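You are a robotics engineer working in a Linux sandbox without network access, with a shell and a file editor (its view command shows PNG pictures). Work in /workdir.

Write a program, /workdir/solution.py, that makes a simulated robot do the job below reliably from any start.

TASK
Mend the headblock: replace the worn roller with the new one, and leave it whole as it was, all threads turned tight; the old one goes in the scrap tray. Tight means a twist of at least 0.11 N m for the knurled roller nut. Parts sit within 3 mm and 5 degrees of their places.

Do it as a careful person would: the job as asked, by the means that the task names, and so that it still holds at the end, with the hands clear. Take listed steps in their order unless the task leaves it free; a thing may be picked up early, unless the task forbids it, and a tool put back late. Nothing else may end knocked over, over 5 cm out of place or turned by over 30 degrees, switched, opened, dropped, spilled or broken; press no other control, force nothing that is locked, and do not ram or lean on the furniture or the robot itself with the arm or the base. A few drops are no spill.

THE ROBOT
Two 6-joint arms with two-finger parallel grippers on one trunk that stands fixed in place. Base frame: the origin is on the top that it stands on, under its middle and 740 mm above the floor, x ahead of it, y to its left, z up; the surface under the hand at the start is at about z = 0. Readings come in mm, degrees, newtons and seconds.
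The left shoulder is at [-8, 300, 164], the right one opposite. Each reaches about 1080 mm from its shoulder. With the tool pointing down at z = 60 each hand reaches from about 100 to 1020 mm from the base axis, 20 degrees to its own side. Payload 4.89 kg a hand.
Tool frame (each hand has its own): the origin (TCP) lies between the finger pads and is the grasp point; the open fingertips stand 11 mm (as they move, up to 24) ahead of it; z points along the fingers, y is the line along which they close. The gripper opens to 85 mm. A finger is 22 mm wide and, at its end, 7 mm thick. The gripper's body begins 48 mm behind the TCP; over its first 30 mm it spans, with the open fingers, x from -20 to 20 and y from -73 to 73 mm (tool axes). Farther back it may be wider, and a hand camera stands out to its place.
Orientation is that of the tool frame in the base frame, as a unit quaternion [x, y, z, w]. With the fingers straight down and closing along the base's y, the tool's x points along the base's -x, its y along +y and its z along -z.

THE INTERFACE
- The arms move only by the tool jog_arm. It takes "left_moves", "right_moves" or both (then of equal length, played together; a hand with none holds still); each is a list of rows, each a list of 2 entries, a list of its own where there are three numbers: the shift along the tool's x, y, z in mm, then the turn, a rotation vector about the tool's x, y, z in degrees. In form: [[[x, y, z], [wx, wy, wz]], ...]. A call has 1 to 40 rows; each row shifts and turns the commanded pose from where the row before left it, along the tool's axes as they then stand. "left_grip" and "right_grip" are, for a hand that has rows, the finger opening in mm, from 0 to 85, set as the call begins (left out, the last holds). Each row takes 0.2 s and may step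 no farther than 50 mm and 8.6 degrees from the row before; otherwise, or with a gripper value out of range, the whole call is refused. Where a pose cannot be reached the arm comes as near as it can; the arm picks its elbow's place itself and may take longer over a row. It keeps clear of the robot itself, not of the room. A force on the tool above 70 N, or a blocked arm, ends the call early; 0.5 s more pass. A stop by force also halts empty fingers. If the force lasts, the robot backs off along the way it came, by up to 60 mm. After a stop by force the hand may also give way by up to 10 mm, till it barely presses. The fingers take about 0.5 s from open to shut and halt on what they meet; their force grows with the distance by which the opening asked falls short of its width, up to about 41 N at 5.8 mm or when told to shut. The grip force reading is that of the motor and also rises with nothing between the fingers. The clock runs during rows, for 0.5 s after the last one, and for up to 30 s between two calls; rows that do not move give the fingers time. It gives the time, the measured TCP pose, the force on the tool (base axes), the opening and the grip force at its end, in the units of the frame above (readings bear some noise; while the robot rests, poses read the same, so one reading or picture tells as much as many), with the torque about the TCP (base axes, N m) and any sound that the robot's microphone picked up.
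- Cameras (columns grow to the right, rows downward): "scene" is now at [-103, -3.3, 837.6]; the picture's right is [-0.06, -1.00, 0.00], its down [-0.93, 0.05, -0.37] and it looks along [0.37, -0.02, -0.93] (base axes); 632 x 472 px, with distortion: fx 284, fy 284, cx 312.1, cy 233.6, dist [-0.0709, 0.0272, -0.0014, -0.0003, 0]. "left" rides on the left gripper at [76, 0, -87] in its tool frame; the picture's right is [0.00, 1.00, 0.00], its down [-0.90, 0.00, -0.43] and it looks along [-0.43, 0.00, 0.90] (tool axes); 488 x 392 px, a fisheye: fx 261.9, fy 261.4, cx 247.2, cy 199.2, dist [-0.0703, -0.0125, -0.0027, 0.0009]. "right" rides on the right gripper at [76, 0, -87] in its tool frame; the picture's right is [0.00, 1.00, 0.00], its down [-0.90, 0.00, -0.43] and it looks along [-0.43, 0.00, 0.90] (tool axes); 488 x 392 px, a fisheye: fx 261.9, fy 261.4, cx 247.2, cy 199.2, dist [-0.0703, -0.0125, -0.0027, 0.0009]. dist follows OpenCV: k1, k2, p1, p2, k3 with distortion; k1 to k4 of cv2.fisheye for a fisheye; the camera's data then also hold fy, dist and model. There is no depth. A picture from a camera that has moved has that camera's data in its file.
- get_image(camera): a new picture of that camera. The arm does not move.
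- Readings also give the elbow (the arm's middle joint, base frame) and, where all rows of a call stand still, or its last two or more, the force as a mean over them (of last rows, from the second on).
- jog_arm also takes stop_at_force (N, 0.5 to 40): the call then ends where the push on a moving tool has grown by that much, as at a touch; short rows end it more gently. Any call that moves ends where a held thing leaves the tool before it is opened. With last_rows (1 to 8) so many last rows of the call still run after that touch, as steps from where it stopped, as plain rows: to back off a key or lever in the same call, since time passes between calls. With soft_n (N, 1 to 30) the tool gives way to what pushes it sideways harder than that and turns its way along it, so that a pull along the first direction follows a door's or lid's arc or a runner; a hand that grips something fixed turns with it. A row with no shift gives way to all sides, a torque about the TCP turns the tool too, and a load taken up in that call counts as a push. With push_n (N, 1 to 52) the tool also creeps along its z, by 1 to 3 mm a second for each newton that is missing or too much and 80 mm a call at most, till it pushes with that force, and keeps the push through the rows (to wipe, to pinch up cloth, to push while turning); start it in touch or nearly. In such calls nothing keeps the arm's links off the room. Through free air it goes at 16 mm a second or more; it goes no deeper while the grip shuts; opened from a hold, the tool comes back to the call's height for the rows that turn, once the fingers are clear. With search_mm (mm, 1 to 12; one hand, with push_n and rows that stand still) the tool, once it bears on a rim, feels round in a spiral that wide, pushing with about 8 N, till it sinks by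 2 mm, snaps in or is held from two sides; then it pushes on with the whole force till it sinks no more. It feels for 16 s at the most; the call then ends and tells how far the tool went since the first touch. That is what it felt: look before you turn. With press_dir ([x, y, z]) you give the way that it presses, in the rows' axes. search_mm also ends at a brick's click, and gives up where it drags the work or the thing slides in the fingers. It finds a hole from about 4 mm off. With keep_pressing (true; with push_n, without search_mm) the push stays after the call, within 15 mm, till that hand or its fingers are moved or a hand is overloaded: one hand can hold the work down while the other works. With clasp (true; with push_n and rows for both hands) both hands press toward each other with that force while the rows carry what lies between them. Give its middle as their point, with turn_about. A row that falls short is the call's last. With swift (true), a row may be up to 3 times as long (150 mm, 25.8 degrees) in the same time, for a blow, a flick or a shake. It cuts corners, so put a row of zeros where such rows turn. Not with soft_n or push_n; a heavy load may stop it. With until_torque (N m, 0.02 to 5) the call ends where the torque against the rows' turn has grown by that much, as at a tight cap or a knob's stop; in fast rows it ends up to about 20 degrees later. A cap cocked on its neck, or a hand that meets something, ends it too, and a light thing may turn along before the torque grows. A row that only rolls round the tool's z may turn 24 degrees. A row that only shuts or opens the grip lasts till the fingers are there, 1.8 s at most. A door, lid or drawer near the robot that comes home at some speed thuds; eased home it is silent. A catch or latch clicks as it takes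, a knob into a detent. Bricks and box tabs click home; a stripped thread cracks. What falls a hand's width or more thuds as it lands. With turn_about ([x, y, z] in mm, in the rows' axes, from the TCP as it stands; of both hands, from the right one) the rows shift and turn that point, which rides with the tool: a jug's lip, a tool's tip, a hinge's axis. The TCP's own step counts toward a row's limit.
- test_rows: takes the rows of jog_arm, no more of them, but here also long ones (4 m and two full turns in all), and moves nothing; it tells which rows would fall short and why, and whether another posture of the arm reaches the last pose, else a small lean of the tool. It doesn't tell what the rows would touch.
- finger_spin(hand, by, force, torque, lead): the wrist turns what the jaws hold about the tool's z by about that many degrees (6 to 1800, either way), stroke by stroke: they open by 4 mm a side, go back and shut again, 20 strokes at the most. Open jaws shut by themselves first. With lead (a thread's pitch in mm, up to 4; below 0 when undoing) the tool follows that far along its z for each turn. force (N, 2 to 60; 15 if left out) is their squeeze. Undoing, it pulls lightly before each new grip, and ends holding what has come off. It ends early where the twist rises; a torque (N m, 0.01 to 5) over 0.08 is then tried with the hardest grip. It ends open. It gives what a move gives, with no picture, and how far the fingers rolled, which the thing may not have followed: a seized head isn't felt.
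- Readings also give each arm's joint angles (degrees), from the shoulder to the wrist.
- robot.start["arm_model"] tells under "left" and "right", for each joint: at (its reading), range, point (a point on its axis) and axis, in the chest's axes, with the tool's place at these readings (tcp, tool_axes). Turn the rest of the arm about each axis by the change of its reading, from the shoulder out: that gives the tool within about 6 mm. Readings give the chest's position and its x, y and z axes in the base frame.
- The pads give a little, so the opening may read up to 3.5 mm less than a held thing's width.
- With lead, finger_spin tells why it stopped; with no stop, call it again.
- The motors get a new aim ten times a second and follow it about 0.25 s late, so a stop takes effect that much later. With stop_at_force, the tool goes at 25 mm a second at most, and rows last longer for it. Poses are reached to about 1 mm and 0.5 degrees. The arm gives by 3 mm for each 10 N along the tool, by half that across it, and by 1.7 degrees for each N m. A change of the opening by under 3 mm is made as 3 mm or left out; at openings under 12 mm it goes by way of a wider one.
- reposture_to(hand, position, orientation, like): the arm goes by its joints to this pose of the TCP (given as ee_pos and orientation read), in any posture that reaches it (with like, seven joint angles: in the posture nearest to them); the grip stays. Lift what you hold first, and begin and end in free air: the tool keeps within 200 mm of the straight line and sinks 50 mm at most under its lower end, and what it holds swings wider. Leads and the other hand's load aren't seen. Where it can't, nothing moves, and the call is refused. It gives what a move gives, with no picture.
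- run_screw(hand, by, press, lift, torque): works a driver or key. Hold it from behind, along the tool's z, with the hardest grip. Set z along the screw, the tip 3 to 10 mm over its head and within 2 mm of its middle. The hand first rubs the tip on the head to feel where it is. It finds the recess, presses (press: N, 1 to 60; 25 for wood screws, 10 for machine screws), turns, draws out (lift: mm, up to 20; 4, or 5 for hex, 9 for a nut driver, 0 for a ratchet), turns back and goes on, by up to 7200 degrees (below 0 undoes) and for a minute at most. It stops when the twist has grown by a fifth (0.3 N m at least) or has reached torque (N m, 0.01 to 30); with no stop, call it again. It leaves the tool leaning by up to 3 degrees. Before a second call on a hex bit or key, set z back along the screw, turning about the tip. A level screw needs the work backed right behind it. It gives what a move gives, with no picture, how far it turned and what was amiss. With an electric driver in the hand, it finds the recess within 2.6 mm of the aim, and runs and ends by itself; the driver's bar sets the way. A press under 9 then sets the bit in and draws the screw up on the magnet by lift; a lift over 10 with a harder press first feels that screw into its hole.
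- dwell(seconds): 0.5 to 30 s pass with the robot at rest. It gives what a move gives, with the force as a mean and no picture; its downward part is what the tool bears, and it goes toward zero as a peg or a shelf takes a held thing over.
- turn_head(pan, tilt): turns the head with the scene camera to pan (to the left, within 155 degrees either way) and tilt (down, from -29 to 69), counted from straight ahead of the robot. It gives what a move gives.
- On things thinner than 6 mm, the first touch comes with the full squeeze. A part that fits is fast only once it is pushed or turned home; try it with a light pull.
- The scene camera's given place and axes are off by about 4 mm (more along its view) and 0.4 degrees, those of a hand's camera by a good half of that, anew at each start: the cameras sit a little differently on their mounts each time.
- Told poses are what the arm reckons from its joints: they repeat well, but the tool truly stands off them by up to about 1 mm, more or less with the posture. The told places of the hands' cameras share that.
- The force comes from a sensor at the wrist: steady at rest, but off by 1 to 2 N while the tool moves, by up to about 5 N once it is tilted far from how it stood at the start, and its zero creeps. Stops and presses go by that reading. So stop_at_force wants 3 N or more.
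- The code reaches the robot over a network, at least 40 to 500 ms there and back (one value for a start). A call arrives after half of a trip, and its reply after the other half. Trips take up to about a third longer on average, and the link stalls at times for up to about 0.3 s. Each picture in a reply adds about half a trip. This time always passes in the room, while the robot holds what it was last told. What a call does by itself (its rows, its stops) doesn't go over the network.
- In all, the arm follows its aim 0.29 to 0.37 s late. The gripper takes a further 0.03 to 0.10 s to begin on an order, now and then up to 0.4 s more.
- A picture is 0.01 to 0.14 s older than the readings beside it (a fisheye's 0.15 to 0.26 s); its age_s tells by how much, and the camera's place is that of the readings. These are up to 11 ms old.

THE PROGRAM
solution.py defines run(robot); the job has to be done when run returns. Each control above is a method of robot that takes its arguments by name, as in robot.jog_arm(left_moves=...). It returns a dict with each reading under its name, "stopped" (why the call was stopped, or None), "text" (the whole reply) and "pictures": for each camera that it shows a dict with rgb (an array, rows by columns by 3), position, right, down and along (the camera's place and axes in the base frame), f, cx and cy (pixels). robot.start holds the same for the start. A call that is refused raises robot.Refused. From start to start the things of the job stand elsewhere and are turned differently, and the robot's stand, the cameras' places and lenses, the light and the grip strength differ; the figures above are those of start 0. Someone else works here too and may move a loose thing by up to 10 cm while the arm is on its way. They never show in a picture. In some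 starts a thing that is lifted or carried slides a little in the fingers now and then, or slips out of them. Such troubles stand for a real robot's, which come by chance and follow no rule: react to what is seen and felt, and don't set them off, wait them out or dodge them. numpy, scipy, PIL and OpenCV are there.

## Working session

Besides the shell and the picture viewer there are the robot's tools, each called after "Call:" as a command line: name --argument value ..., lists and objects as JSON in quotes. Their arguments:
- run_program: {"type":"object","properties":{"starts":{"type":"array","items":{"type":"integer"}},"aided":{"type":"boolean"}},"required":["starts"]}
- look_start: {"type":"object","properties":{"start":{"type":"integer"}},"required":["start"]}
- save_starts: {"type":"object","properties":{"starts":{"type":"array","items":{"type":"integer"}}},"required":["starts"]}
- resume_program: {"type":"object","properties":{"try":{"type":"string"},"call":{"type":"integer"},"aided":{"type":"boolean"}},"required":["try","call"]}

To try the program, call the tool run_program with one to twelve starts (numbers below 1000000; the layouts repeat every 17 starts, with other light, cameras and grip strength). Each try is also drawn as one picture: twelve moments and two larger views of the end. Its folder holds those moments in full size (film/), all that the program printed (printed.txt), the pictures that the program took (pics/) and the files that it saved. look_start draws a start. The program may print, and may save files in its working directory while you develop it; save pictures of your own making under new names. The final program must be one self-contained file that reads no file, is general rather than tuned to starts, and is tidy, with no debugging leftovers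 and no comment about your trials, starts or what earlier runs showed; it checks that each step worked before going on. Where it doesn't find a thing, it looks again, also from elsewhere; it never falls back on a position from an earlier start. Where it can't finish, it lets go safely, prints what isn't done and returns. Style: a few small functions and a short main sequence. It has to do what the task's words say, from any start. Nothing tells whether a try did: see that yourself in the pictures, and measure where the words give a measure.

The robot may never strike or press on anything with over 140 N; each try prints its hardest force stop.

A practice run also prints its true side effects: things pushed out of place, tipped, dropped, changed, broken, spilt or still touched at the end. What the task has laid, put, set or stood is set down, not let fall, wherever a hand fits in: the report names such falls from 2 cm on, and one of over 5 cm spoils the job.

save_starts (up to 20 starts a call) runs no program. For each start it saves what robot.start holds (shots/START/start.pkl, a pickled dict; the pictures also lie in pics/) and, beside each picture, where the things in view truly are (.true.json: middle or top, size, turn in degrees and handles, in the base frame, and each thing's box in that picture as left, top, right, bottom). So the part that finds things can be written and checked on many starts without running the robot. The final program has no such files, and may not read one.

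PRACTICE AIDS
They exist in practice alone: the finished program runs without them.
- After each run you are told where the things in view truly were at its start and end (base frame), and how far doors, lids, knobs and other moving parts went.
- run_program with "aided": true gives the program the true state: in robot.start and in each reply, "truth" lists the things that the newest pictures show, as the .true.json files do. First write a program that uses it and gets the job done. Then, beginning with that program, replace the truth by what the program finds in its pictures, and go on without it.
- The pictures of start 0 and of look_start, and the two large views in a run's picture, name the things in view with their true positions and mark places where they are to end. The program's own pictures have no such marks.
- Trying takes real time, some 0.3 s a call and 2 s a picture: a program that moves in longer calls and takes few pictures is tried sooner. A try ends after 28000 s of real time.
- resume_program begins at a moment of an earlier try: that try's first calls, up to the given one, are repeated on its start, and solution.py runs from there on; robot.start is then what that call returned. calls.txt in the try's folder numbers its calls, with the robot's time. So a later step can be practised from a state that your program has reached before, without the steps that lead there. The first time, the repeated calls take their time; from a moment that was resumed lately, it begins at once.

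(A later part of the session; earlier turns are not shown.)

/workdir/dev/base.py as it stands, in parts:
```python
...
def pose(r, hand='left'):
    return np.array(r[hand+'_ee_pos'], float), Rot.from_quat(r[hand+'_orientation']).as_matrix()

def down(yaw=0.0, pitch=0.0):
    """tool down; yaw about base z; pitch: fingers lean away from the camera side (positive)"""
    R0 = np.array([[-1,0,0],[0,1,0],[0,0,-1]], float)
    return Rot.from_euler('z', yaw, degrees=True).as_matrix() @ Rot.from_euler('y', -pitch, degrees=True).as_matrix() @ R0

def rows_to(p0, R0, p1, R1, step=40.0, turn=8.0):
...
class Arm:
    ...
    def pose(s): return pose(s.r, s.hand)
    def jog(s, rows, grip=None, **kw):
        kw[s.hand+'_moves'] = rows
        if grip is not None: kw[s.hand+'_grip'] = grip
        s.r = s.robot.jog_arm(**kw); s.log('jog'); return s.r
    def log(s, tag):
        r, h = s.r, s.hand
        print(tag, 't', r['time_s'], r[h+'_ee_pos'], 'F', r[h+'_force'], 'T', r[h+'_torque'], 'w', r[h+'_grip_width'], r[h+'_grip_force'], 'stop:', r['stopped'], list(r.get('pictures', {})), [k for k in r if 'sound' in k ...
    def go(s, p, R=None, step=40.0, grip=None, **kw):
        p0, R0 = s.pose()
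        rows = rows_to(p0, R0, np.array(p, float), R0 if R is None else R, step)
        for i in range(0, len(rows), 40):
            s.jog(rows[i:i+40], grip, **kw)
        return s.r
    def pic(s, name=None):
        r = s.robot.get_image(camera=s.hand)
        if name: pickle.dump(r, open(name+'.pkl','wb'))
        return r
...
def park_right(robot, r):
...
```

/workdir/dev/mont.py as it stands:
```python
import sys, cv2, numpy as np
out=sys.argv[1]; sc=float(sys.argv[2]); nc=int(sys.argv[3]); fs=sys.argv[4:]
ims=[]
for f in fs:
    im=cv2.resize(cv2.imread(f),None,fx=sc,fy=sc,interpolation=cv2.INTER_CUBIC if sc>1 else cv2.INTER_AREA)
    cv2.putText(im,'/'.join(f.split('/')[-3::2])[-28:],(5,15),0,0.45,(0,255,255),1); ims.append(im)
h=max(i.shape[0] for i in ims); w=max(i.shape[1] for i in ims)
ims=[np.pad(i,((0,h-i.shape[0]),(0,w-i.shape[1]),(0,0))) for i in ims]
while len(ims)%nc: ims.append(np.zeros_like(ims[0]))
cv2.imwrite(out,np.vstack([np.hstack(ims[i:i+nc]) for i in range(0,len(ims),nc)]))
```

```bash
cd /workdir; R=runs/005_start1; grep -E '^(jog|spin|heard|fingers|strokes|stopped|\[)' $R/printed.txt | cut -c1-150 | head -24; python3 dev/mont.py v/m0.png 1.0 4 $(ls $R/pics/*left.png | tail -16)
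```

```text
jog t 217.7 [202.4, -207.6, 102.4] F [0.2, 0.1, -0.8] T [-0.02, 0.01, -0.01] w 25.9 31.2 stop: None [] []
jog t 219.8 [203.5, -208.2, 125.0] F [0.9, 0.0, -1.2] T [0.0, 0.12, 0.0] w 25.9 30.7 stop: None [] []
jog t 223.4 [214.9, -99.7, 125.1] F [0.3, -0.1, 0.5] T [0.0, 0.02, 0.01] w 25.9 31.3 stop: None [] []
jog t 225.3 [214.9, -0.6, 124.2] F [0.4, -0.6, -0.3] T [0.06, 0.04, -0.01] w 25.9 30.7 stop: None [] []
jog t 226.5 [214.7, 0.3, 49.7] F [0.3, 0.0, -0.3] T [-0.01, 0.04, 0.01] w 25.9 31.1 stop: None [] []
jog t 229.0 [215.3, -0.0, 41.3] F [0.8, -0.2, 0.5] T [0.01, 0.1, 0.0] w 25.9 31.1 stop: stopped in row 8 (left hand): the force on the tool changed by
jog t 230.3 [215.3, -0.0, 41.2] F [1.0, -0.1, 0.4] T [0.01, 0.13, 0.0] w 44.9 0.1 stop: None [] []
jog t 232.2 [214.8, 0.3, 125.2] F [0.4, 0.1, -0.9] T [-0.03, 0.05, 0.0] w 44.9 0.2 stop: None [] []
jog t 234.6 [203.4, -208.3, 124.8] F [0.9, 0.8, -0.2] T [-0.12, 0.12, 0.0] w 36.0 0.1 stop: None [] []
jog t 238.3 [203.6, -208.6, 80.6] F [0.7, -0.4, 0.0] T [0.07, 0.09, 0.0] w 36.0 0.1 stop: None [] []
jog t 239.9 [203.6, -208.1, 80.9] F [0.9, 2.0, 0.7] T [0.1, 0.11, 0.0] w 22.1 30.4 stop: None [] []
jog t 243.6 [202.5, -208.7, 125.0] F [0.6, 0.4, -0.3] T [-0.05, 0.08, -0.01] w 22.1 30.7 stop: None [] []
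jog t 246.1 [261.1, 0.3, 125.1] F [0.2, -0.7, -0.1] T [0.08, 0.02, 0.0] w 21.6 30.7 stop: None [] []
jog t 247.3 [260.1, -0.1, 49.8] F [0.9, 0.2, 0.5] T [-0.02, 0.1, 0.01] w 21.6 31.2 stop: None [] []
jog t 249.9 [260.5, -0.2, 41.1] F [0.7, 0.1, 0.3] T [-0.02, 0.07, 0.02] w 21.6 30.8 stop: stopped in row 9 (left hand): the force on the tool changed 
jog t 251.1 [260.3, -0.2, 41.1] F [0.5, 0.2, -0.2] T [-0.03, 0.06, 0.02] w 44.9 0.0 stop: None [] []
jog t 252.6 [259.6, 0.2, 125.3] F [0.6, -0.2, -0.9] T [0.02, 0.07, 0.0] w 44.9 0.1 stop: None [] []
jog t 255.2 [202.6, -207.5, 124.9] F [0.7, 0.2, -0.3] T [-0.02, 0.09, 0.0] w 44.9 0.0 stop: None [] []
jog t 259.7 [202.1, -208.6, 69.7] F [0.0, -0.3, 0.9] T [-0.02, 0.06, -0.01] w 44.9 0.2 stop: stopped in row 15 (left hand): the force on the tool chan
jog t 262.0 [201.7, -208.0, 71.0] F [-3.6, 1.8, 3.1] T [-0.29, -0.08, -0.15] w 34.1 31.0 stop: None [] []
jog t 265.6 [205.0, -207.6, 124.5] F [0.0, -0.2, -0.9] T [0.01, -0.02, 0.0] w 34.1 30.7 stop: None [] []
jog t 269.4 [215.6, 243.9, 125.8] F [0.4, -0.1, -0.3] T [0.01, 0.03, 0.02] w 33.6 30.1 stop: None [] []
jog t 270.6 [215.0, 246.0, 60.6] F [0.9, -0.1, -0.3] T [0.01, 0.12, 0.01] w 33.6 29.6 stop: None [] []
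jog t 273.0 [215.9, 245.4, 51.5] F [0.9, 0.0, 1.2] T [-0.01, 0.09, 0.01] w 33.6 29.9 stop: stopped in row 8 (left hand): the force on the tool changed
```

View /workdir/v/m0.png

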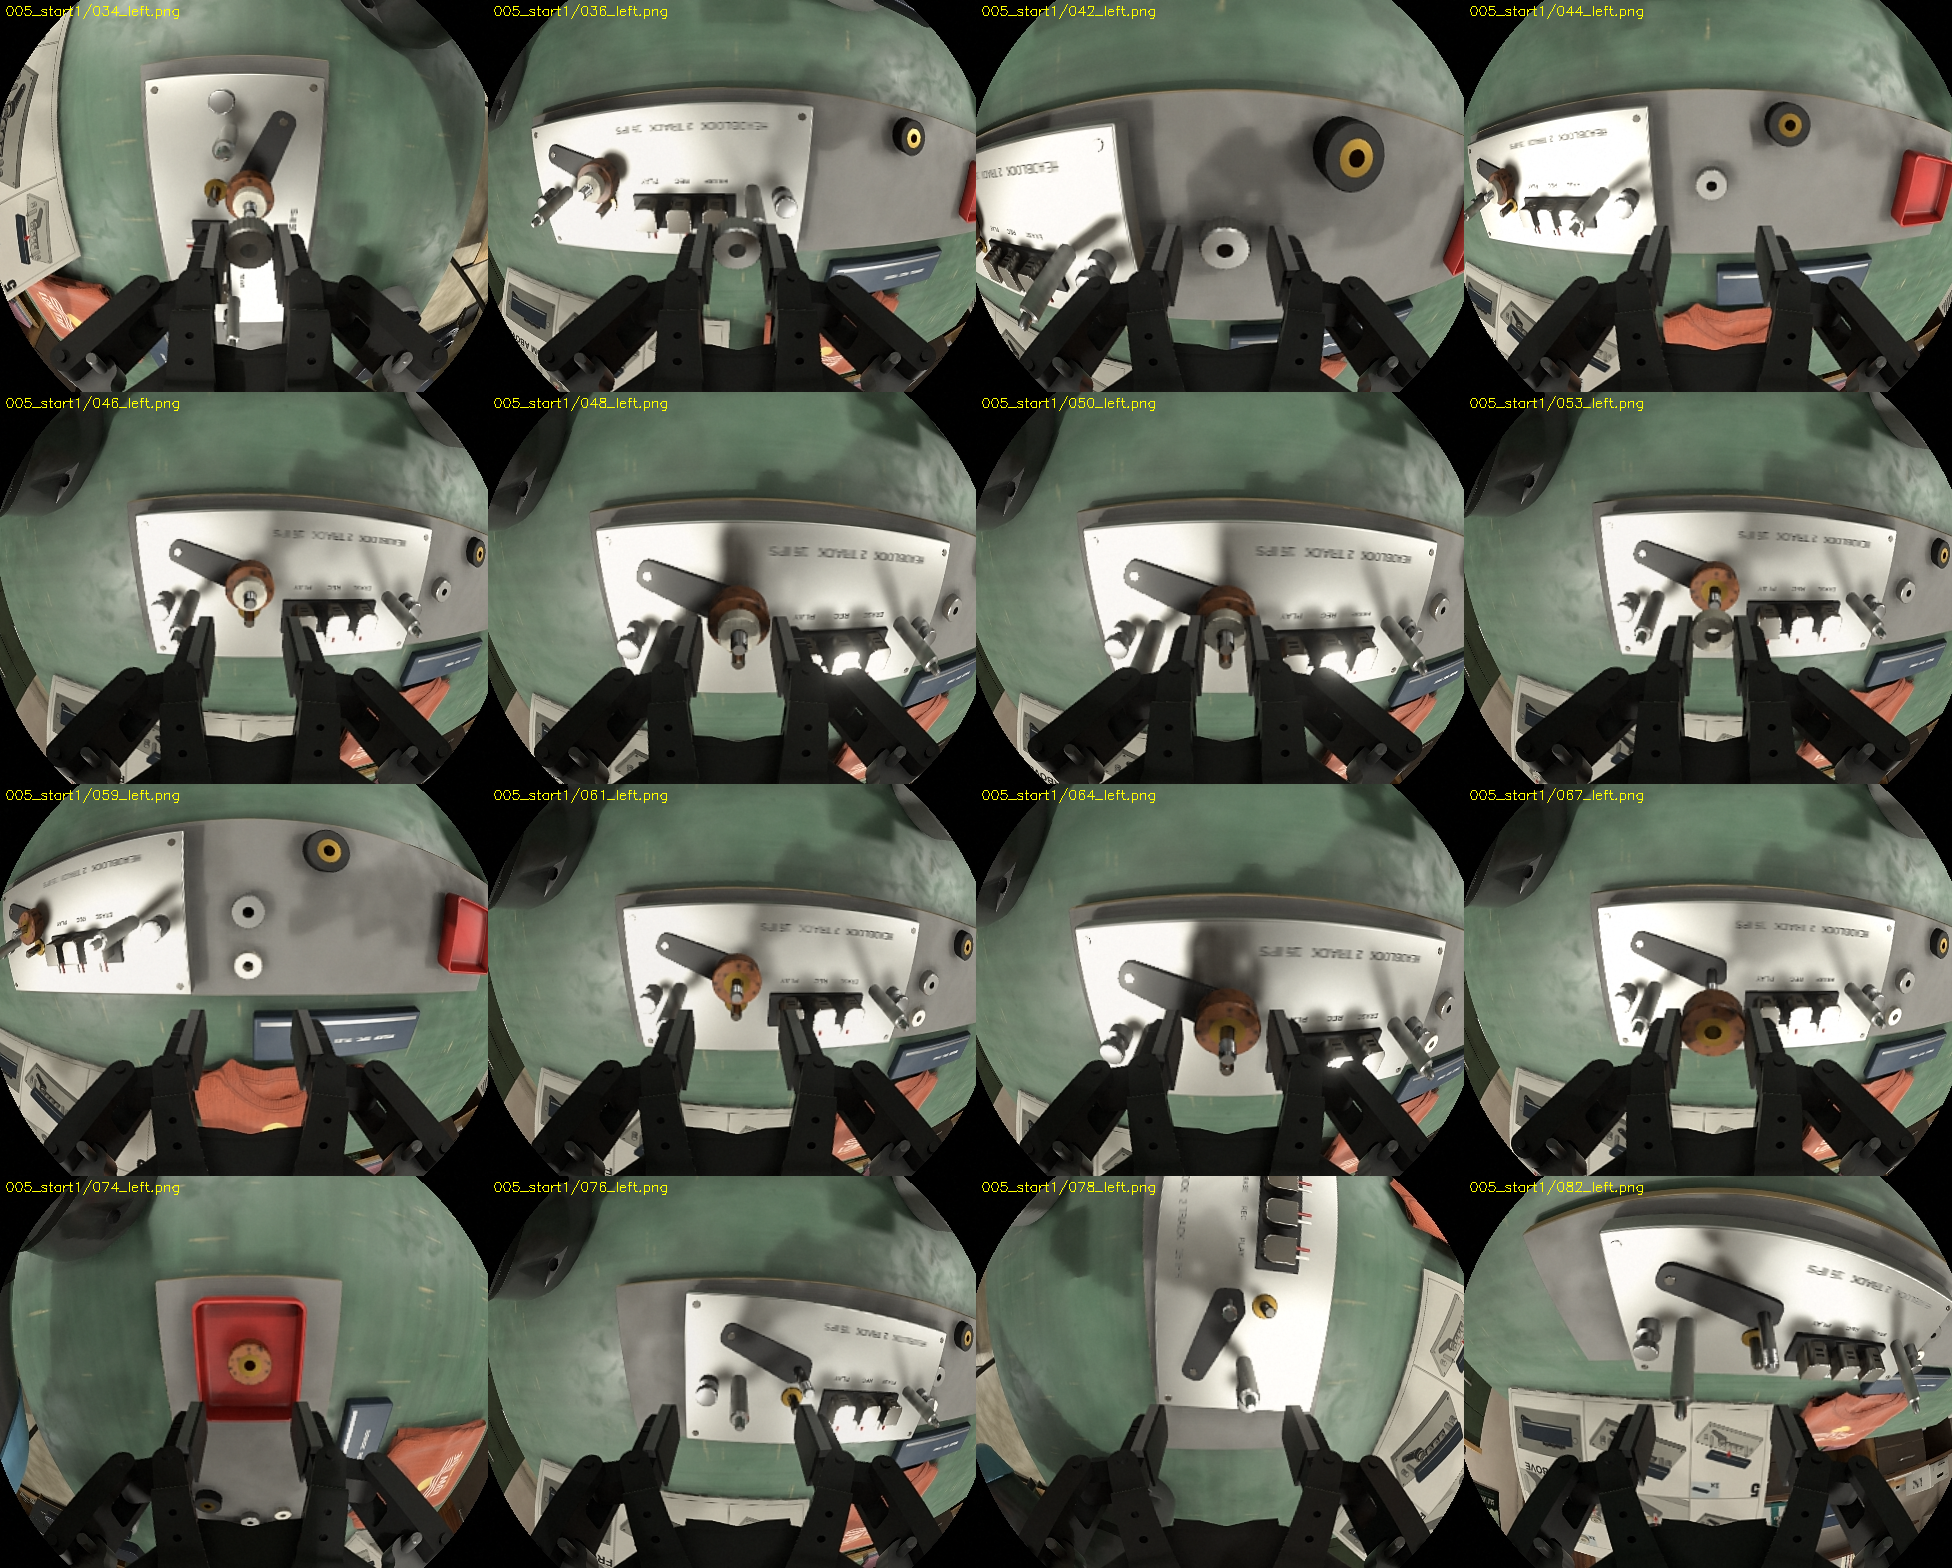

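```bash
cd /workdir; cat > dev/geo.py <<'EOF'
import numpy as np, cv2, json, pickle
def load(f):
    c=json.load(open(f.replace('.png','.json'))); c={k:(np.array(v) if isinstance(v,list) else v) for k,v in c.items()}
    c['rgb']=cv2.imread(f)[:,:,::-1].copy(); return c
def proj(c,P):
    P=np.asarray(P,float); d=P-c['position']
    x,y,z=d@c['right'],d@c['down'],d@c['along']
    r=np.hypot(x,y)+1e-9; t=np.arctan2(r,z); k=c['dist']
    td=t*(1+k[0]*t**2+k[1]*t**4+k[2]*t**6+k[3]*t**8)
    return np.stack([c['cx']+c['f']*td*x/r, c['cy']+c['fy']*td*y/r],-1)
def ray(c,uv):
    uv=np.asarray(uv,float); x=(uv[...,0]-c['cx'])/c['f']; y=(uv[...,1]-c['cy'])/c['fy']
    td=np.hypot(x,y)+1e-12; t=td.copy(); k=c['dist']
    for _ in range(20): t=td/(1+k[0]*t**2+k[1]*t**4+k[2]*t**6+k[3]*t**8)
    s=np.sin(t)/td
    return (s*x)[...,None]*c['right']+(s*y)[...,None]*c['down']+np.cos(t)[...,None]*c['along']
def ortho(c,x0,x1,y0,y1,z,res=0.25):
    """rows: x descending (far on top); cols: y descending (left on left)"""
    X,Y=np.meshgrid(np.arange(x1,x0,-res),np.arange(y1,y0,-res),indexing='ij')
    uv=proj(c,np.stack([X,Y,np.full_like(X,z)],-1)).astype(np.float32)
    return cv2.remap(c['rgb'],uv[...,0],uv[...,1],cv2.INTER_CUBIC)
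def tri(obs):
    A=np.zeros((3,3)); b=np.zeros(3)
    for c,uv in obs:
        d=ray(c,np.array(uv,float)); M=np.eye(3)-np.outer(d,d); A+=M; b+=M@c['position']
    P=np.linalg.solve(A,b); return P,[np.round(proj(c,P)-uv,1).tolist() for c,uv in obs]
def zoom(c,u0,u1,v0,v1,s=5,grid=10):
    im=cv2.resize(c['rgb'][v0:v1,u0:u1],None,fx=s,fy=s,interpolation=cv2.INTER_CUBIC).copy()
    for u in range((u0//grid+1)*grid,u1,grid):
        x=int((u-u0+.5)*s); cv2.line(im,(x,0),(x,6),(255,0,0),1)
        if u%(2*grid)==0: cv2.putText(im,str(u),(x-12,18),0,0.4,(255,0,0),1)
        for v in range((v0//grid+1)*grid,v1,grid): cv2.circle(im,(x,int((v-v0+.5)*s)),1,(0,120,255),-1)
    for v in range((v0//grid+1)*grid,v1,grid):
        y=int((v-v0+.5)*s); cv2.line(im,(0,y),(6,y),(255,0,0),1)
        if v%(2*grid)==0: cv2.putText(im,str(v),(8,y+4),0,0.4,(255,0,0),1)
    return im
def sheet(ims,nc,out):
    h=max(i.shape[0] for i in ims); w=max(i.shape[1] for i in ims)
    ims=[np.pad(i if i.ndim==3 else np.dstack([i]*3),((0,h-i.shape[0]+2),(0,w-i.shape[1]+2),(0,0))) for i in ims]
    while len(ims)%nc: ims.append(np.zeros_like(ims[0]))
    cv2.imwrite(out,np.vstack([np.hstack(ims[i:i+nc]) for i in range(0,len(ims),nc)])[:,:,::-1])
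EOF
python3 -c "
import sys; sys.path.insert(0,'dev')
from geo import *
R='runs/005_start1/pics/'
sheet([zoom(load(R+'082_left.png'),120,480,40,250,4),zoom(load(R+'076_left.png'),180,470,100,280,4)],1,'v/m0.png')
"
```

```text
(no output)
```

View /workdir/v/m0.png

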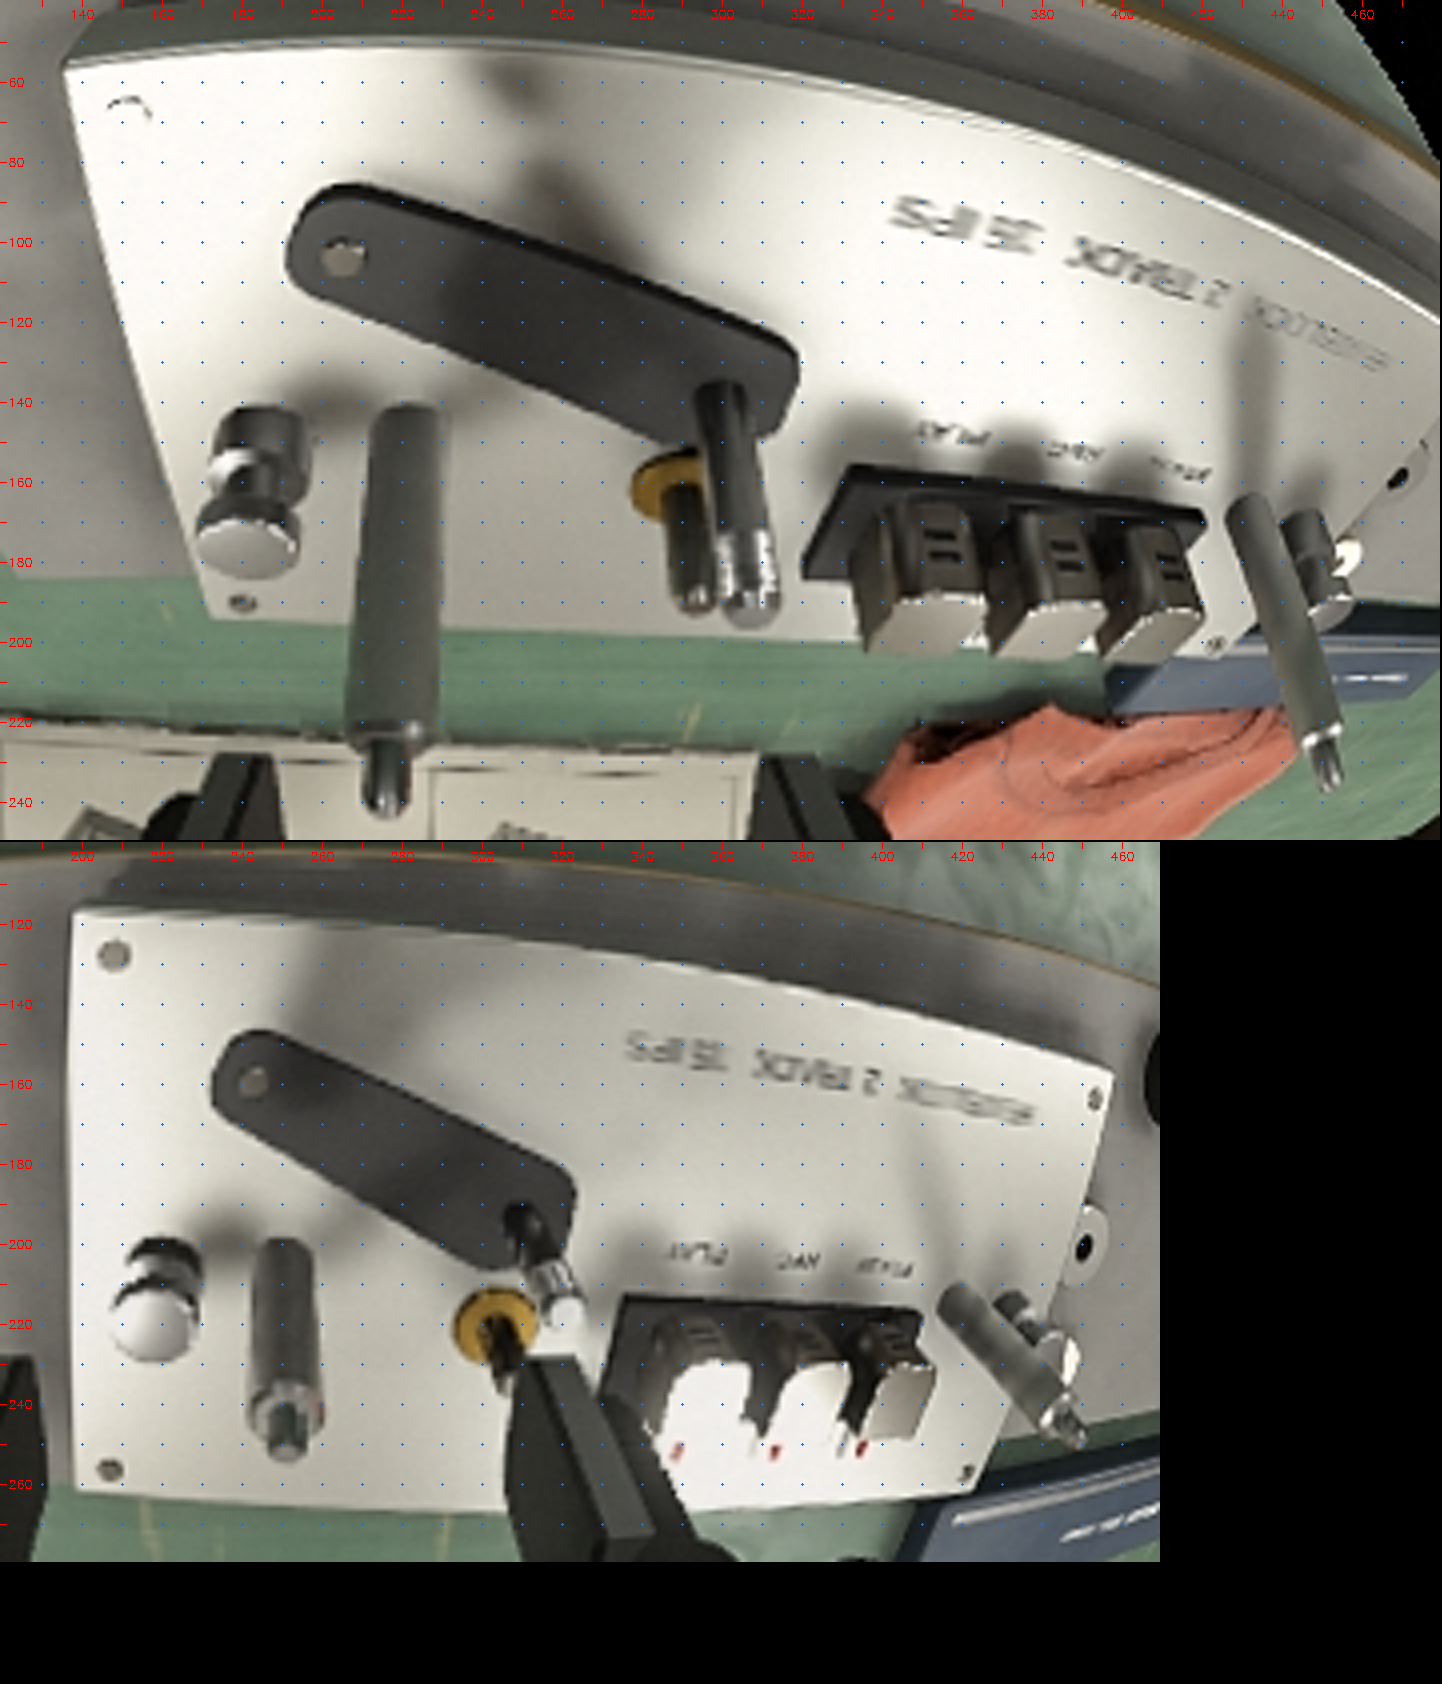

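```bash
cd /workdir; python3 -c "
import sys; sys.path.insert(0,'dev')
from geo import *
R='runs/005_start1/pics/'
sheet([zoom(load(R+'078_left.png'),170,380,0,250,4),zoom(load(R+'034_left.png'),140,340,60,350,3)],2,'v/m0.png')
a,b=load(R+'082_left.png'),load(R+'076_left.png')
t=np.radians(-4); Rz=np.array([[np.cos(t),-np.sin(t),0],[np.sin(t),np.cos(t),0],[0,0,1]])
for n,u,v in [('pivot',(205,104),(243,159.5)),('shafttop',(307,192),(321,217)),('pinR',(216,240),(251.5,250.5)),('postRtop',(217,223),(251,241)),('pinL',(452,235),(449,248.5)),('guideR',(181,177),(218,220)),('screw++',(180,190),(207,256.5)),('screw-R',(152,68),(208,128)),('screw+L',(423,200),(421,257)),('screw-L',(469,158),(453,163.5)),('bush',(289,161),(303,220.5)),('cornerR-',(135.5,56),(197.5,117)),('cornerR+',(172,194),(198,261.5)),('headbase',(332,156),(335,213)),('headbase2',(421,167),(409,216)),('erasetop',(409,197),(403,240))]:
    P,e=tri([(a,u),(b,v)]); print(n,np.round(Rz.T@(P-[221,-124,0]),1),e)
"
```

```text
pivot [-34.9 -87.3  40.2] [[-0.3, -0.0], [0.2, 0.0]]
shafttop [-11.6 -36.5  73.1] [[0.4, 0.1], [-0.3, -0.0]]
pinR [  1.5 -79.4  93.6] [[-0.2, 0.0], [0.2, 0.0]]
postRtop [  0.9 -79.5  84.9] [[-0.5, -0.1], [0.4, 0.1]]
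pinL [ 1.5 80.9 94. ] [[0.1, -0.0], [-0.1, 0.1]]
guideR [   5.  -101.6   56. ] [[-0.5, -0.1], [0.4, 0.1]]
screw++ [  55.5 -112.7   34. ] [[-0.3, 0.0], [0.3, 0.0]]
screw-R [ -54.5 -112.7   34.9] [[-0.8, -0.2], [0.6, 0.3]]
screw+L [ 54.4 114.9  34.4] [[0.2, -0.0], [-0.2, 0.1]]
screw-L [-58.7  58.2  75.6] [[10.3, 2.8], [-8.0, 3.1]]
bush [ 12.5 -37.   35.7] [[0.4, 0.1], [-0.3, -0.1]]
cornerR- [ -61.9 -120.7   33.3] [[-0.9, -0.2], [0.6, 0.3]]
cornerR+ [  62.6 -120.8   33.7] [[-0.6, -0.1], [0.5, 0.1]]
headbase [  4.2 -10.6  35.5] [[-0.3, -0.0], [0.2, -0.0]]
headbase2 [ 3.1 69.2 35.9] [[-0.2, -0.1], [0.2, -0.0]]
erasetop [16.9 56.2 55.2] [[-0.9, -0.1], [0.8, -0.2]]
```

View /workdir/v/m0.png

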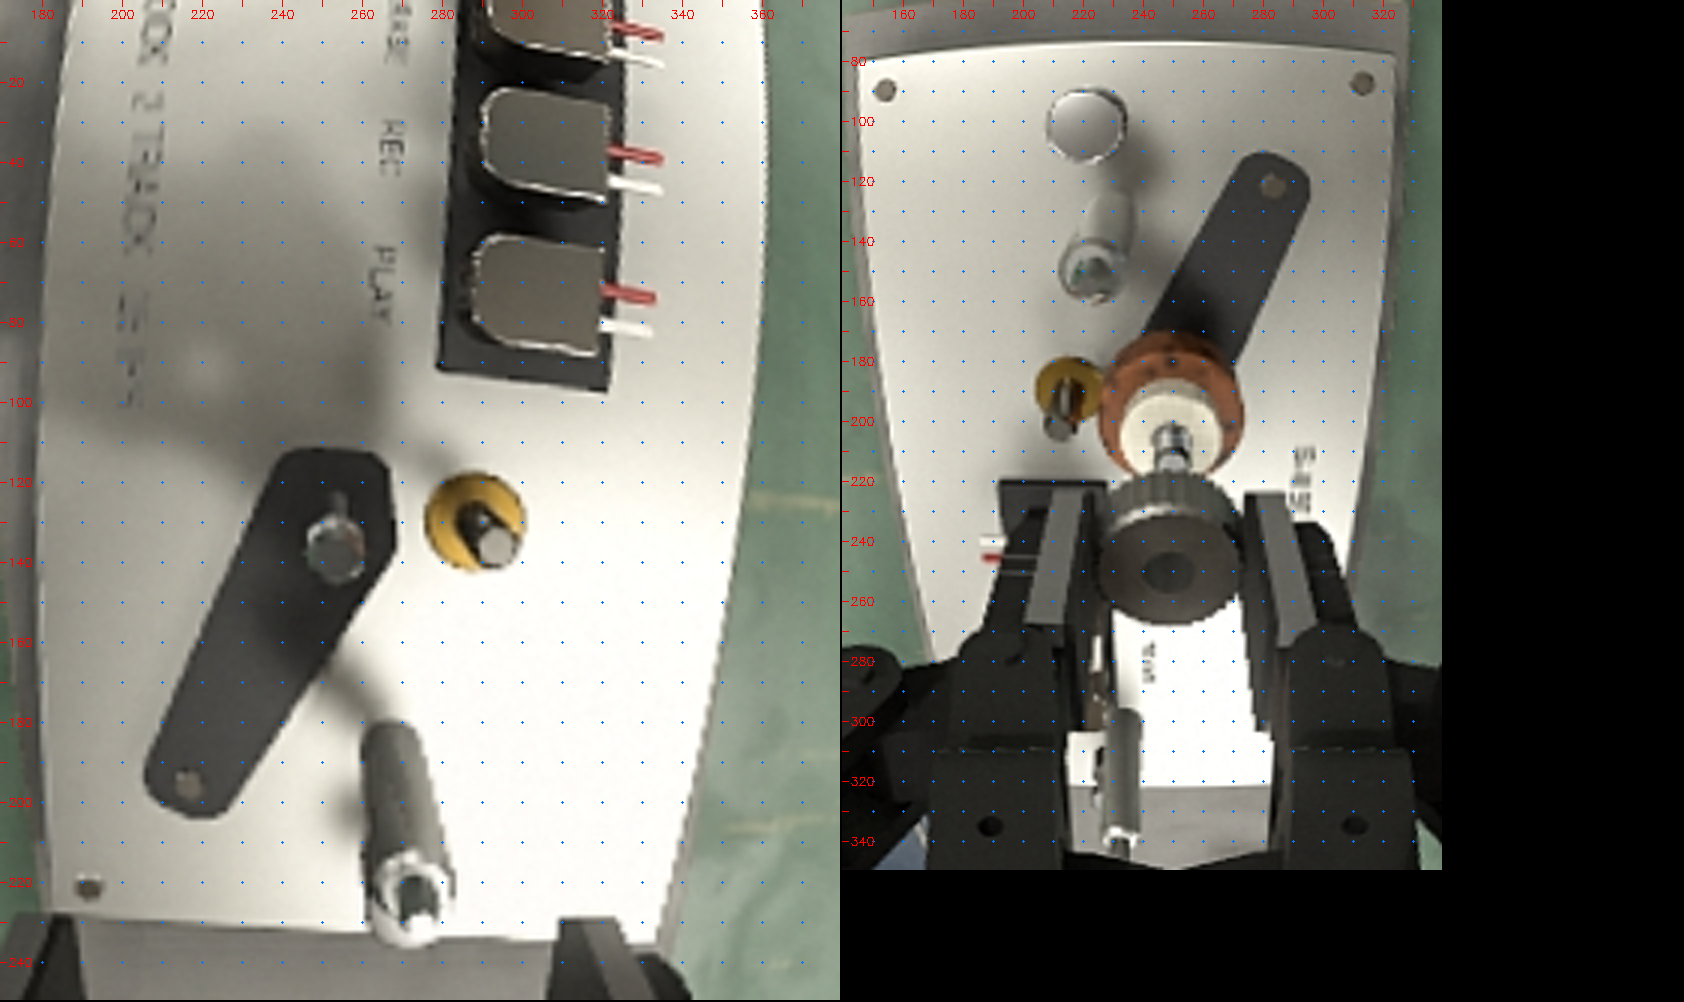

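```bash
cd /workdir; cat > dev/e5.py <<'EOF'
def tru(r, name):
    t = r['truth']; t = t['things'] if isinstance(t, dict) else t
    c = [o for o in t if o['name']==name and 'centre' in o]
    return c[0] if c else None
def last(r): return [l for l in r['text'].split('\n') if not l.startswith(('left','right','time','chest','head pan'))]
def fine(a, p, R, n=3):
    for i in range(n):
        q, Q = a.pose()
        if np.linalg.norm(q-p) < 0.3 and Rot.from_matrix(Q.T@R).magnitude() < 0.003: break
        a.jog(rows_to(q,Q,np.array(p,float),R)+[Z])
def hover(a, p, R, grip=None):
    q, Q = a.pose()
    rows = []
    for w, W in ((np.r_[q[:2], max(q[2],140)], Q), (np.r_[p[:2], max(p[2],140)], R), (np.array(p,float), R)):
        if np.linalg.norm(w-q) > 1 or Rot.from_matrix(Q.T@W).magnitude() > 0.02: rows += rows_to(q,Q,w,W); q, Q = w, W
    a.jog(rows+[Z], grip); fine(a, p, R)
def lower(a, z, f=6, step=2):
    q, Q = a.pose(); a.go([q[0],q[1],z], Q, step=step, stop_at_force=f); print(last(a.r))
def put(a, xy, z, R, w):
    hover(a, [*xy, z+10], R); lower(a, z-5, step=1.5); a.jog([Z], grip=w)
def take(a, xy, z, R, w):
    hover(a, [*xy, z+45], R, w); a.pic(); hover2(a, [*xy, z+18], R); lower(a, z, step=3); a.jog([Z], grip=0)
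    q,Q = a.pose(); a.go(q+[0,0,45], Q, step=5); print(last(a.r)); a.pic()
def hover2(a, p, R):
    a.go(p, R, step=15); fine(a, p, R)
def run(robot):
    a = Arm(robot)
    a.go([276,130,275], down(0))
    a.r = park_right(robot, a.r)
    r = a.pic(); nr = tru(r,'new roller'); tray = tru(r,'scrap tray'); print(nr, tray)
    a.go([276,-150,275], down(0)); a.jog([Z]); r = a.pic()
    hb = np.array(tru(r,'headblock')['centre'][:2]); s = hb+[-12,-38]; c = hb+[-2,0]
    for yaw in (90, 0, -90):
        a.go([*c,190], down(yaw), grip=85); a.jog([Z]); a.pic()
    take(a, c, 109, down(-90), 70)
    pc = hb+[185,430]
    put(a, pc, 22, down(-90), 66)
    hover(a, [*pc,140], down(-90)); a.pic()
    for yaw in (-90, -30, 90):
        hover(a, [*s,140], down(yaw), 60); a.pic()
    hover(a, [*s,110], down(-30), 38); lower(a, 91, step=3); a.pic()
    a.r = robot.finger_spin(hand='left', by=-1800, force=25, lead=-1.25); a.log('spin'); print(last(a.r))
    for i in range(3):
        if a.r['left_grip_force'] > 5: break
        a.r = robot.finger_spin(hand='left', by=-720, force=25, lead=-1.25); a.log('spin'); print(last(a.r))
    q,Q = a.pose(); a.go(q+[0,0,30], Q, step=5); a.pic()
    pn = hb+[125,200]; ps = hb+[125,255]; R = down(-30)
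    put(a, pn, 27, down(-90), 40)
    take(a, s, 79.5, R, 34); put(a, ps, 25.5, down(-90), 36)
    take(a, s, 66, R, 42); put(a, tray['centre'][:2], 47, down(-90), 42)
    hover(a, [*tray['centre'][:2],140], down(-90)); a.pic()
    p = np.array(nr['centre'][:2])
    for yaw in (0, -90):
        hover(a, [*p,110], down(yaw), 70); a.pic()
    if nr['tilt'] > 5: return
    take(a, p, 15+27, down(-90), 48)
    hover(a, [*s,125], R); a.pic(); hover2(a, [*s,106], R); lower(a, 60, step=2); a.pic(); a.jog([Z], grip=42)
    hover(a, [*s,140], R); a.pic()
    take(a, ps, 25.5, down(-90), 36)
    hover(a, [*s,125], R); a.pic(); hover2(a, [*s,105], R); lower(a, 75, step=2); a.pic(); a.jog([Z], grip=34)
    hover(a, [*s,140], R); a.pic()
    take(a, pn, 27, down(-90), 40)
    hover(a, [*s,125], R); a.pic(); hover2(a, [*s,106], R); lower(a, 90, f=5, step=1); a.pic()
    for i in range(4):
        a.r = robot.finger_spin(hand='left', by=1080, force=25, lead=1.25, torque=0.16); a.log('spin'); print(last(a.r)); print(tru(a.pic(),'knurled roller nut'))
        if a.r['stopped']: break
    hover(a, [*s,140], R, 50); a.pic()
    take(a, pc, 22, down(-90), 68)
    hover(a, [*c,135], down(-90)); a.pic(); hover2(a, [*c,122], down(-90)); lower(a, 100, f=6, step=1); a.pic()
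    a.jog([Z]*5, push_n=30); print(last(a.r))
    a.jog([Z], grip=70)
    hover(a, [*c,190], down(-90), 85); a.pic()
EOF
cat dev/base.py dev/e5.py > solution.py
```

```text
(no output)
```

Call:
run_program --starts '[1]' --aided true

```text
start 1: the program ran to its end; ended at 712 s after 250 calls; force stops 0; side effects: none; picture: runs/006_start1/film.png
truly, at the start (base frame, mm): new roller middle [165.0, 58.0, 23.0], turned -92.0 degrees; head cover middle [213.0, -170.0, 95.0], turned -90.0 degrees; worn roller middle [203.0, -208.0, 46.0], turned -90.0 degrees; scrap tray top [215.0, 245.0, 19.0], turned -90.0 degrees; crew t-shirt middle [509.0, 40.0, 11.0], its own corners (two of the hem, then the upper outer ends) [[389.0, 16.0, 11.0], [389.0, 83.0, 8.0], [480.0, 112.0, 9.0], [477.0, -33.0, 11.0]], the middle of its top edge [385.0, 39.0, 7.0], 26% lying open; headblock leaflet middle [493.0, -324.0, 133.0], turned -95.0 degrees; headblock middle [215.0, -170.0, 56.0], turned -90.0 degrees
truly, at the end (base frame, mm): new roller middle [202.0, -207.0, 46.0], turned -32.0 degrees; head cover middle [212.0, -169.0, 95.0], turned -90.0 degrees; worn roller middle [215.0, 247.0, 27.0], turned -150.0 degrees; scrap tray top [215.0, 245.0, 19.0], turned -90.0 degrees; headblock middle [214.0, -169.0, 56.0], turned -90.0 degrees; headblock board middle [215.0, 0.0, 8.0], turned -90.0 degrees; headblock leaflet middle [493.0, -324.0, 133.0], turned -95.0 degrees; crew t-shirt middle [509.0, 40.0, 11.0], its own corners (two of the hem, then the upper outer ends) [[389.0, 16.0, 11.0], [389.0, 83.0, 8.0], [480.0, 112.0, 9.0], [477.0, -33.0, 11.0]], the middle of its top edge [385.0, 39.0, 7.0], 26% lying open; scrap tray middle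 [215.0, 245.0, 28.0], turned -90.0 degrees
 [399.8, 260.3, 39.7] F [0.6, 0.0, 0.9] T [-0.02, 0.07, 0.02] w 68.4 0.1 stop: None [] []
jog t 677.5 [399.9, 260.3, 39.7] F [1.0, 0.2, 0.8] T [-0.04, 0.16, 0.02] w 68.4 0.1 stop: None [] []
jog t 678.8 [400.0, 259.3, 40.8] F [0.7, -0.3, 1.2] T [0.02, 0.11, 0.01] w 68.4 0.1 stop: None [] []
jog t 681.0 [400.6, 259.3, 21.3] F [0.3, -0.1, 0.7] T [-0.02, 0.03, 0.01] w 68.4 0.0 stop: None [] []
[]
jog t 682.9 [400.6, 259.2, 21.2] F [-0.2, 0.5, 3.2] T [-0.26, 0.19, -0.05] w 54.0 30.8 stop: None [] []
jog t 685.6 [400.0, 259.3, 66.3] F [0.5, 0.2, -0.9] T [-0.05, 0.06, -0.01] w 54.0 30.7 stop: None [] []
[]
jog t 690.0 [211.8, -169.7, 134.0] F [0.7, 0.2, 0.1] T [-0.05, 0.1, 0.0] w 54.0 30.8 stop: None [] []
jog t 691.3 [213.0, -169.4, 134.7] F [0.2, 0.0, 0.0] T [-0.03, 0.03, 0.01] w 54.0 30.6 stop: None [] []
jog t 692.5 [213.1, -170.5, 135.8] F [0.8, -0.1, -0.3] T [-0.01, 0.13, 0.0] w 54.0 31.0 stop: None [] []
jog t 693.8 [213.3, -170.3, 134.2] F [0.8, -0.2, 0.5] T [0.0, 0.12, 0.01] w 54.0 31.5 stop: None [] []
jog t 695.2 [213.0, -169.6, 122.6] F [0.5, 0.0, 0.5] T [-0.03, 0.09, 0.02] w 54.0 31.0 stop: None [] []
jog t 696.5 [212.9, -170.3, 121.3] F [0.3, 0.0, 0.1] T [-0.05, 0.11, -0.01] w 54.0 30.5 stop: None [] []
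jog t 697.7 [213.0, -170.4, 122.0] F [0.6, 0.4, 0.0] T [-0.08, 0.08, 0.01] w 54.0 31.3 stop: None [] []
jog t 699.0 [212.8, -169.4, 122.9] F [0.2, 0.3, -0.2] T [-0.06, 0.02, 0.0] w 54.0 30.5 stop: None [] []
jog t 701.5 [212.5, -170.1, 116.4] F [1.1, -0.9, -0.5] T [-0.07, 0.2, -0.03] w 54.0 30.5 stop: stopped in row 9 (left hand): the force on the tool changed by as much as was asked; the commanded pose now lies on the row's line, as far along as the tool got [] []
["stopped in row 9 (left hand): the force on the tool changed by as much as was asked; the commanded pose now lies on the row's line, as far along as the tool got"]
jog t 703.8 [212.3, -170.2, 113.6] F [-4.7, 3.9, 27.6] T [0.12, 0.19, -0.2] w 54.0 30.2 stop: None [] []
['heard: snap']
jog t 705.5 [212.3, -170.2, 113.5] F [0.8, 0.0, 1.0] T [-0.02, 0.13, 0.01] w 70.3 0.1 stop: None [] []
jog t 707.2 [213.3, -169.6, 176.8] F [0.4, 0.3, 0.7] T [-0.07, 0.05, 0.0] w 85.2 0.0 stop: None [] []
jog t 708.4 [213.4, -169.8, 190.6] F [0.7, 0.0, 0.2] T [-0.03, 0.08, 0.01] w 85.2 0.1 stop: None [] []
jog t 709.7 [213.4, -170.0, 189.3] F [1.1, 0.2, 0.5] T [-0.06, 0.14, 0.01] w 85.2 0.0 stop: None [] []
jog t 711.0 [212.3, -170.3, 190.7] F [1.4, 0.1, 0.5] T [-0.03, 0.18, 0.0] w 85.2 0.1 stop: None [] []
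```

```bash
cd /workdir; R=runs/006_start1; python3 - <<'EOF'
import re
L=open('runs/006_start1/printed.txt').read().split('\n')
for i,l in enumerate(L):
    if l.startswith('spin') or (l.startswith('[') and l!='[]') or l.startswith('{') or 'stop: stopped' in l:
        print(i,re.sub(r'the force on the tool changed.*','force',l)[:230])
EOF
sed -n 8,30p $R/printed.txt | cut -c1-110
```

```text
2 [34.7, -10.9, 0.0, 48.6, 37.9, 90.1, 34.8]
3 {'name': 'new roller', 'centre': [165.0, 58.0, 23.0], 'size': [34.0, 34.0, 16.0], 'yaw': -92.0, 'tilt': 0, 'foot_top_z': [15.0, 31.0]} {'name': 'scrap tray', 'centre': [215.0, 245.0, 28.0], 'size': [100.0, 80.0, 25.0], 'yaw': -90.
24 ['heard: pop']
29 jog t 53.2 [399.1, 259.8, 22.3] F [0.5, 0.0, 0.2] T [-0.06, 0.06, 0.0] w 54.0 29.9 stop: stopped in row 10 (left hand): force
30 ["stopped in row 10 (left hand): force
54 spin t 166.9 [203.1, -207.8, 94.3] F [0.4, 0.5, -0.1] T [-0.08, 0.03, -0.03] w 38.4 0.0 stop: None [] []
55 ['fingers rolled: -841.0', 'strokes: 7']
56 spin t 228.6 [202.7, -207.7, 97.0] F [0.3, 0.4, -0.1] T [-0.07, 0.03, -0.02] w 38.4 0.0 stop: None [] []
57 ['fingers rolled: -720.0', 'strokes: 5']
58 spin t 289.2 [202.4, -207.2, 104.7] F [0.4, -0.4, -0.7] T [0.05, 0.04, -0.01] w 25.7 31.3 stop: it has come off its thread and is still held [] []
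59 ['fingers rolled: -720.0', 'strokes: 5', 'stopped: it has come off its thread and is still held']
65 jog t 304.4 [339.5, 29.6, 28.2] F [0.6, -0.3, 0.4] T [-0.01, 0.06, 0.01] w 25.7 30.8 stop: stopped in row 8 (left hand): force
66 ["stopped in row 8 (left hand): force
85 jog t 335.2 [340.1, 85.0, 24.5] F [0.5, -0.6, 0.7] T [0.07, 0.11, 0.03] w 21.6 30.4 stop: stopped in row 11 (left hand): force
86 ["stopped in row 11 (left hand): force
141 jog t 423.1 [202.9, -208.2, 91.1] F [1.0, 0.0, 0.4] T [0.02, 0.12, 0.02] w 34.1 30.6 stop: stopped in row 11 (left hand): force
142 ["stopped in row 11 (left hand): force
169 jog t 463.4 [203.2, -207.7, 104.7] F [0.7, 0.0, 1.0] T [-0.03, 0.04, 0.0] w 21.6 31.2 stop: stopped in row 3 (left hand): force
170 ["stopped in row 3 (left hand): force
197 jog t 504.2 [202.6, -207.9, 99.3] F [-0.4, 2.1, 2.4] T [0.07, 0.06, 0.04] w 25.7 30.9 stop: stopped in row 8 (left hand): force
198 ["stopped in row 8 (left hand): force
199 spin t 568.6 [201.8, -207.5, 96.2] F [0.9, -0.1, 0.3] T [-0.01, 0.12, 0.02] w 38.4 0.0 stop: None [] []
200 ['fingers rolled: 1080.0', 'strokes: 7']
201 {'name': 'knurled roller nut', 'centre': [202.0, -207.0, 74.0], 'size': [26.0, 26.0, 13.0], 'yaw': -88.0, 'tilt': 0, 'foot_top_z': [67.0, 80.0]}
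202 spin t 630.6 [201.9, -207.6, 92.0] F [0.9, 0.0, 0.2] T [-0.03, 0.11, 0.01] w 38.4 0.0 stop: None [] []
203 ['fingers rolled: 910.0', 'strokes: 6']
204 {'name': 'knurled roller nut', 'centre': [202.0, -207.0, 71.0], 'size': [26.0, 26.0, 13.0], 'yaw': 81.0, 'tilt': 0, 'foot_top_z': [64.0, 77.0]}
205 spin t 656.3 [202.1, -207.2, 91.2] F [0.5, -0.6, 0.6] T [0.05, 0.08, 0.01] w 38.4 0.1 stop: the twist at the wrist rose to the torque asked for [] []
206 ['fingers rolled: 131.0', 'strokes: 3', 'stopped: the twist at the wrist rose to the torque asked for']
207 {'name': 'knurled roller nut', 'centre': [202.0, -207.0, 70.0], 'size': [26.0, 26.0, 13.0], 'yaw': -88.0, 'tilt': 0, 'foot_top_z': [64.0, 77.0]}
233 jog t 701.5 [212.5, -170.1, 116.4] F [1.1, -0.9, -0.5] T [-0.07, 0.2, -0.03] w 54.0 30.5 stop: stopped in row 9 (left hand): force
234 ["stopped in row 9 (left hand): force
236 ['heard: snap']
jog t 15.0 [212.4, -169.9, 190.1] F [0.7, 0.4, 0.5] T [-0.06, 0.1, -0.01] w 85.2 0.0 stop: None [] []
jog t 18.7 [212.5, -170.0, 190.8] F [0.9, 0.1, -0.2] T [-0.03, 0.12, 0.0] w 85.2 0.0 stop: None [] []
jog t 19.7 [212.5, -170.0, 190.8] F [0.8, 0.1, -0.2] T [-0.03, 0.11, -0.01] w 85.2 0.1 stop: None [] []
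jog t 23.4 [212.2, -169.9, 189.0] F [0.2, -0.1, -0.3] T [0.02, 0.01, 0.01] w 85.2 0.1 stop: None [] []
jog t 24.5 [212.2, -169.9, 188.9] F [0.4, 0.1, -0.4] T [-0.01, 0.03, 0.01] w 85.2 0.1 stop: None [] []
jog t 26.2 [213.7, -170.0, 154.6] F [0.3, 0.2, 0.8] T [-0.04, 0.03, 0.0] w 70.3 0.0 stop: None [] []
jog t 27.5 [212.5, -170.1, 153.5] F [0.3, -0.1, -0.4] T [0.02, 0.03, 0.0] w 70.3 0.1 stop: None [] []
jog t 28.8 [213.5, -170.1, 154.5] F [0.9, 0.3, -0.4] T [-0.07, 0.12, -0.01] w 70.3 0.1 stop: None [] []
jog t 30.0 [212.6, -169.1, 153.5] F [1.1, -0.2, 0.0] T [0.02, 0.15, 0.01] w 70.3 0.0 stop: None [] []
jog t 31.7 [212.6, -170.2, 127.6] F [1.0, -0.3, 0.2] T [0.04, 0.15, -0.01] w 70.3 0.1 stop: None [] []
jog t 32.9 [213.5, -170.1, 126.6] F [0.3, -0.1, 0.3] T [-0.01, 0.04, -0.01] w 70.3 0.1 stop: None [] []
jog t 34.2 [212.7, -170.3, 127.7] F [0.8, -0.1, 0.0] T [0.01, 0.1, 0.0] w 70.3 0.0 stop: None [] []
jog t 35.4 [213.6, -170.1, 126.5] F [0.8, -0.2, -0.2] T [0.01, 0.1, -0.01] w 70.3 0.1 stop: None [] []
jog t 37.5 [213.8, -170.2, 109.0] F [0.0, 0.4, -0.1] T [-0.07, -0.01, 0.0] w 70.3 0.0 stop: None [] []
[]
jog t 39.4 [213.1, -170.1, 109.3] F [0.5, -0.1, 0.5] T [0.01, 0.09, 0.0] w 54.0 30.5 stop: None [] []
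jog t 42.3 [212.9, -169.8, 154.6] F [0.2, -0.3, -1.2] T [0.04, 0.0, -0.02] w 54.0 30.7 stop: None [] []
['heard: pop']
jog t 46.8 [400.2, 260.5, 32.9] F [0.3, 0.4, -0.8] T [-0.08, 0.04, 0.01] w 54.0 30.1 stop: None [] []
jog t 48.0 [400.4, 259.4, 31.6] F [-0.1, 0.4, -0.9] T [-0.06, -0.01, 0.01] w 54.0 30.9 stop: None [] []
jog t 49.3 [400.3, 260.3, 32.0] F [0.4, 0.4, -1.0] T [-0.05, 0.04, 0.0] w 54.0 30.5 stop: None [] []
jog t 50.5 [399.2, 260.1, 31.8] F [0.4, 0.1, -0.8] T [-0.01, 0.06, 0.01] w 54.0 30.7 stop: None [] []
jog t 53.2 [399.1, 259.8, 22.3] F [0.5, 0.0, 0.2] T [-0.06, 0.06, 0.0] w 54.0 29.9 stop: stopped in row 10 (le
```

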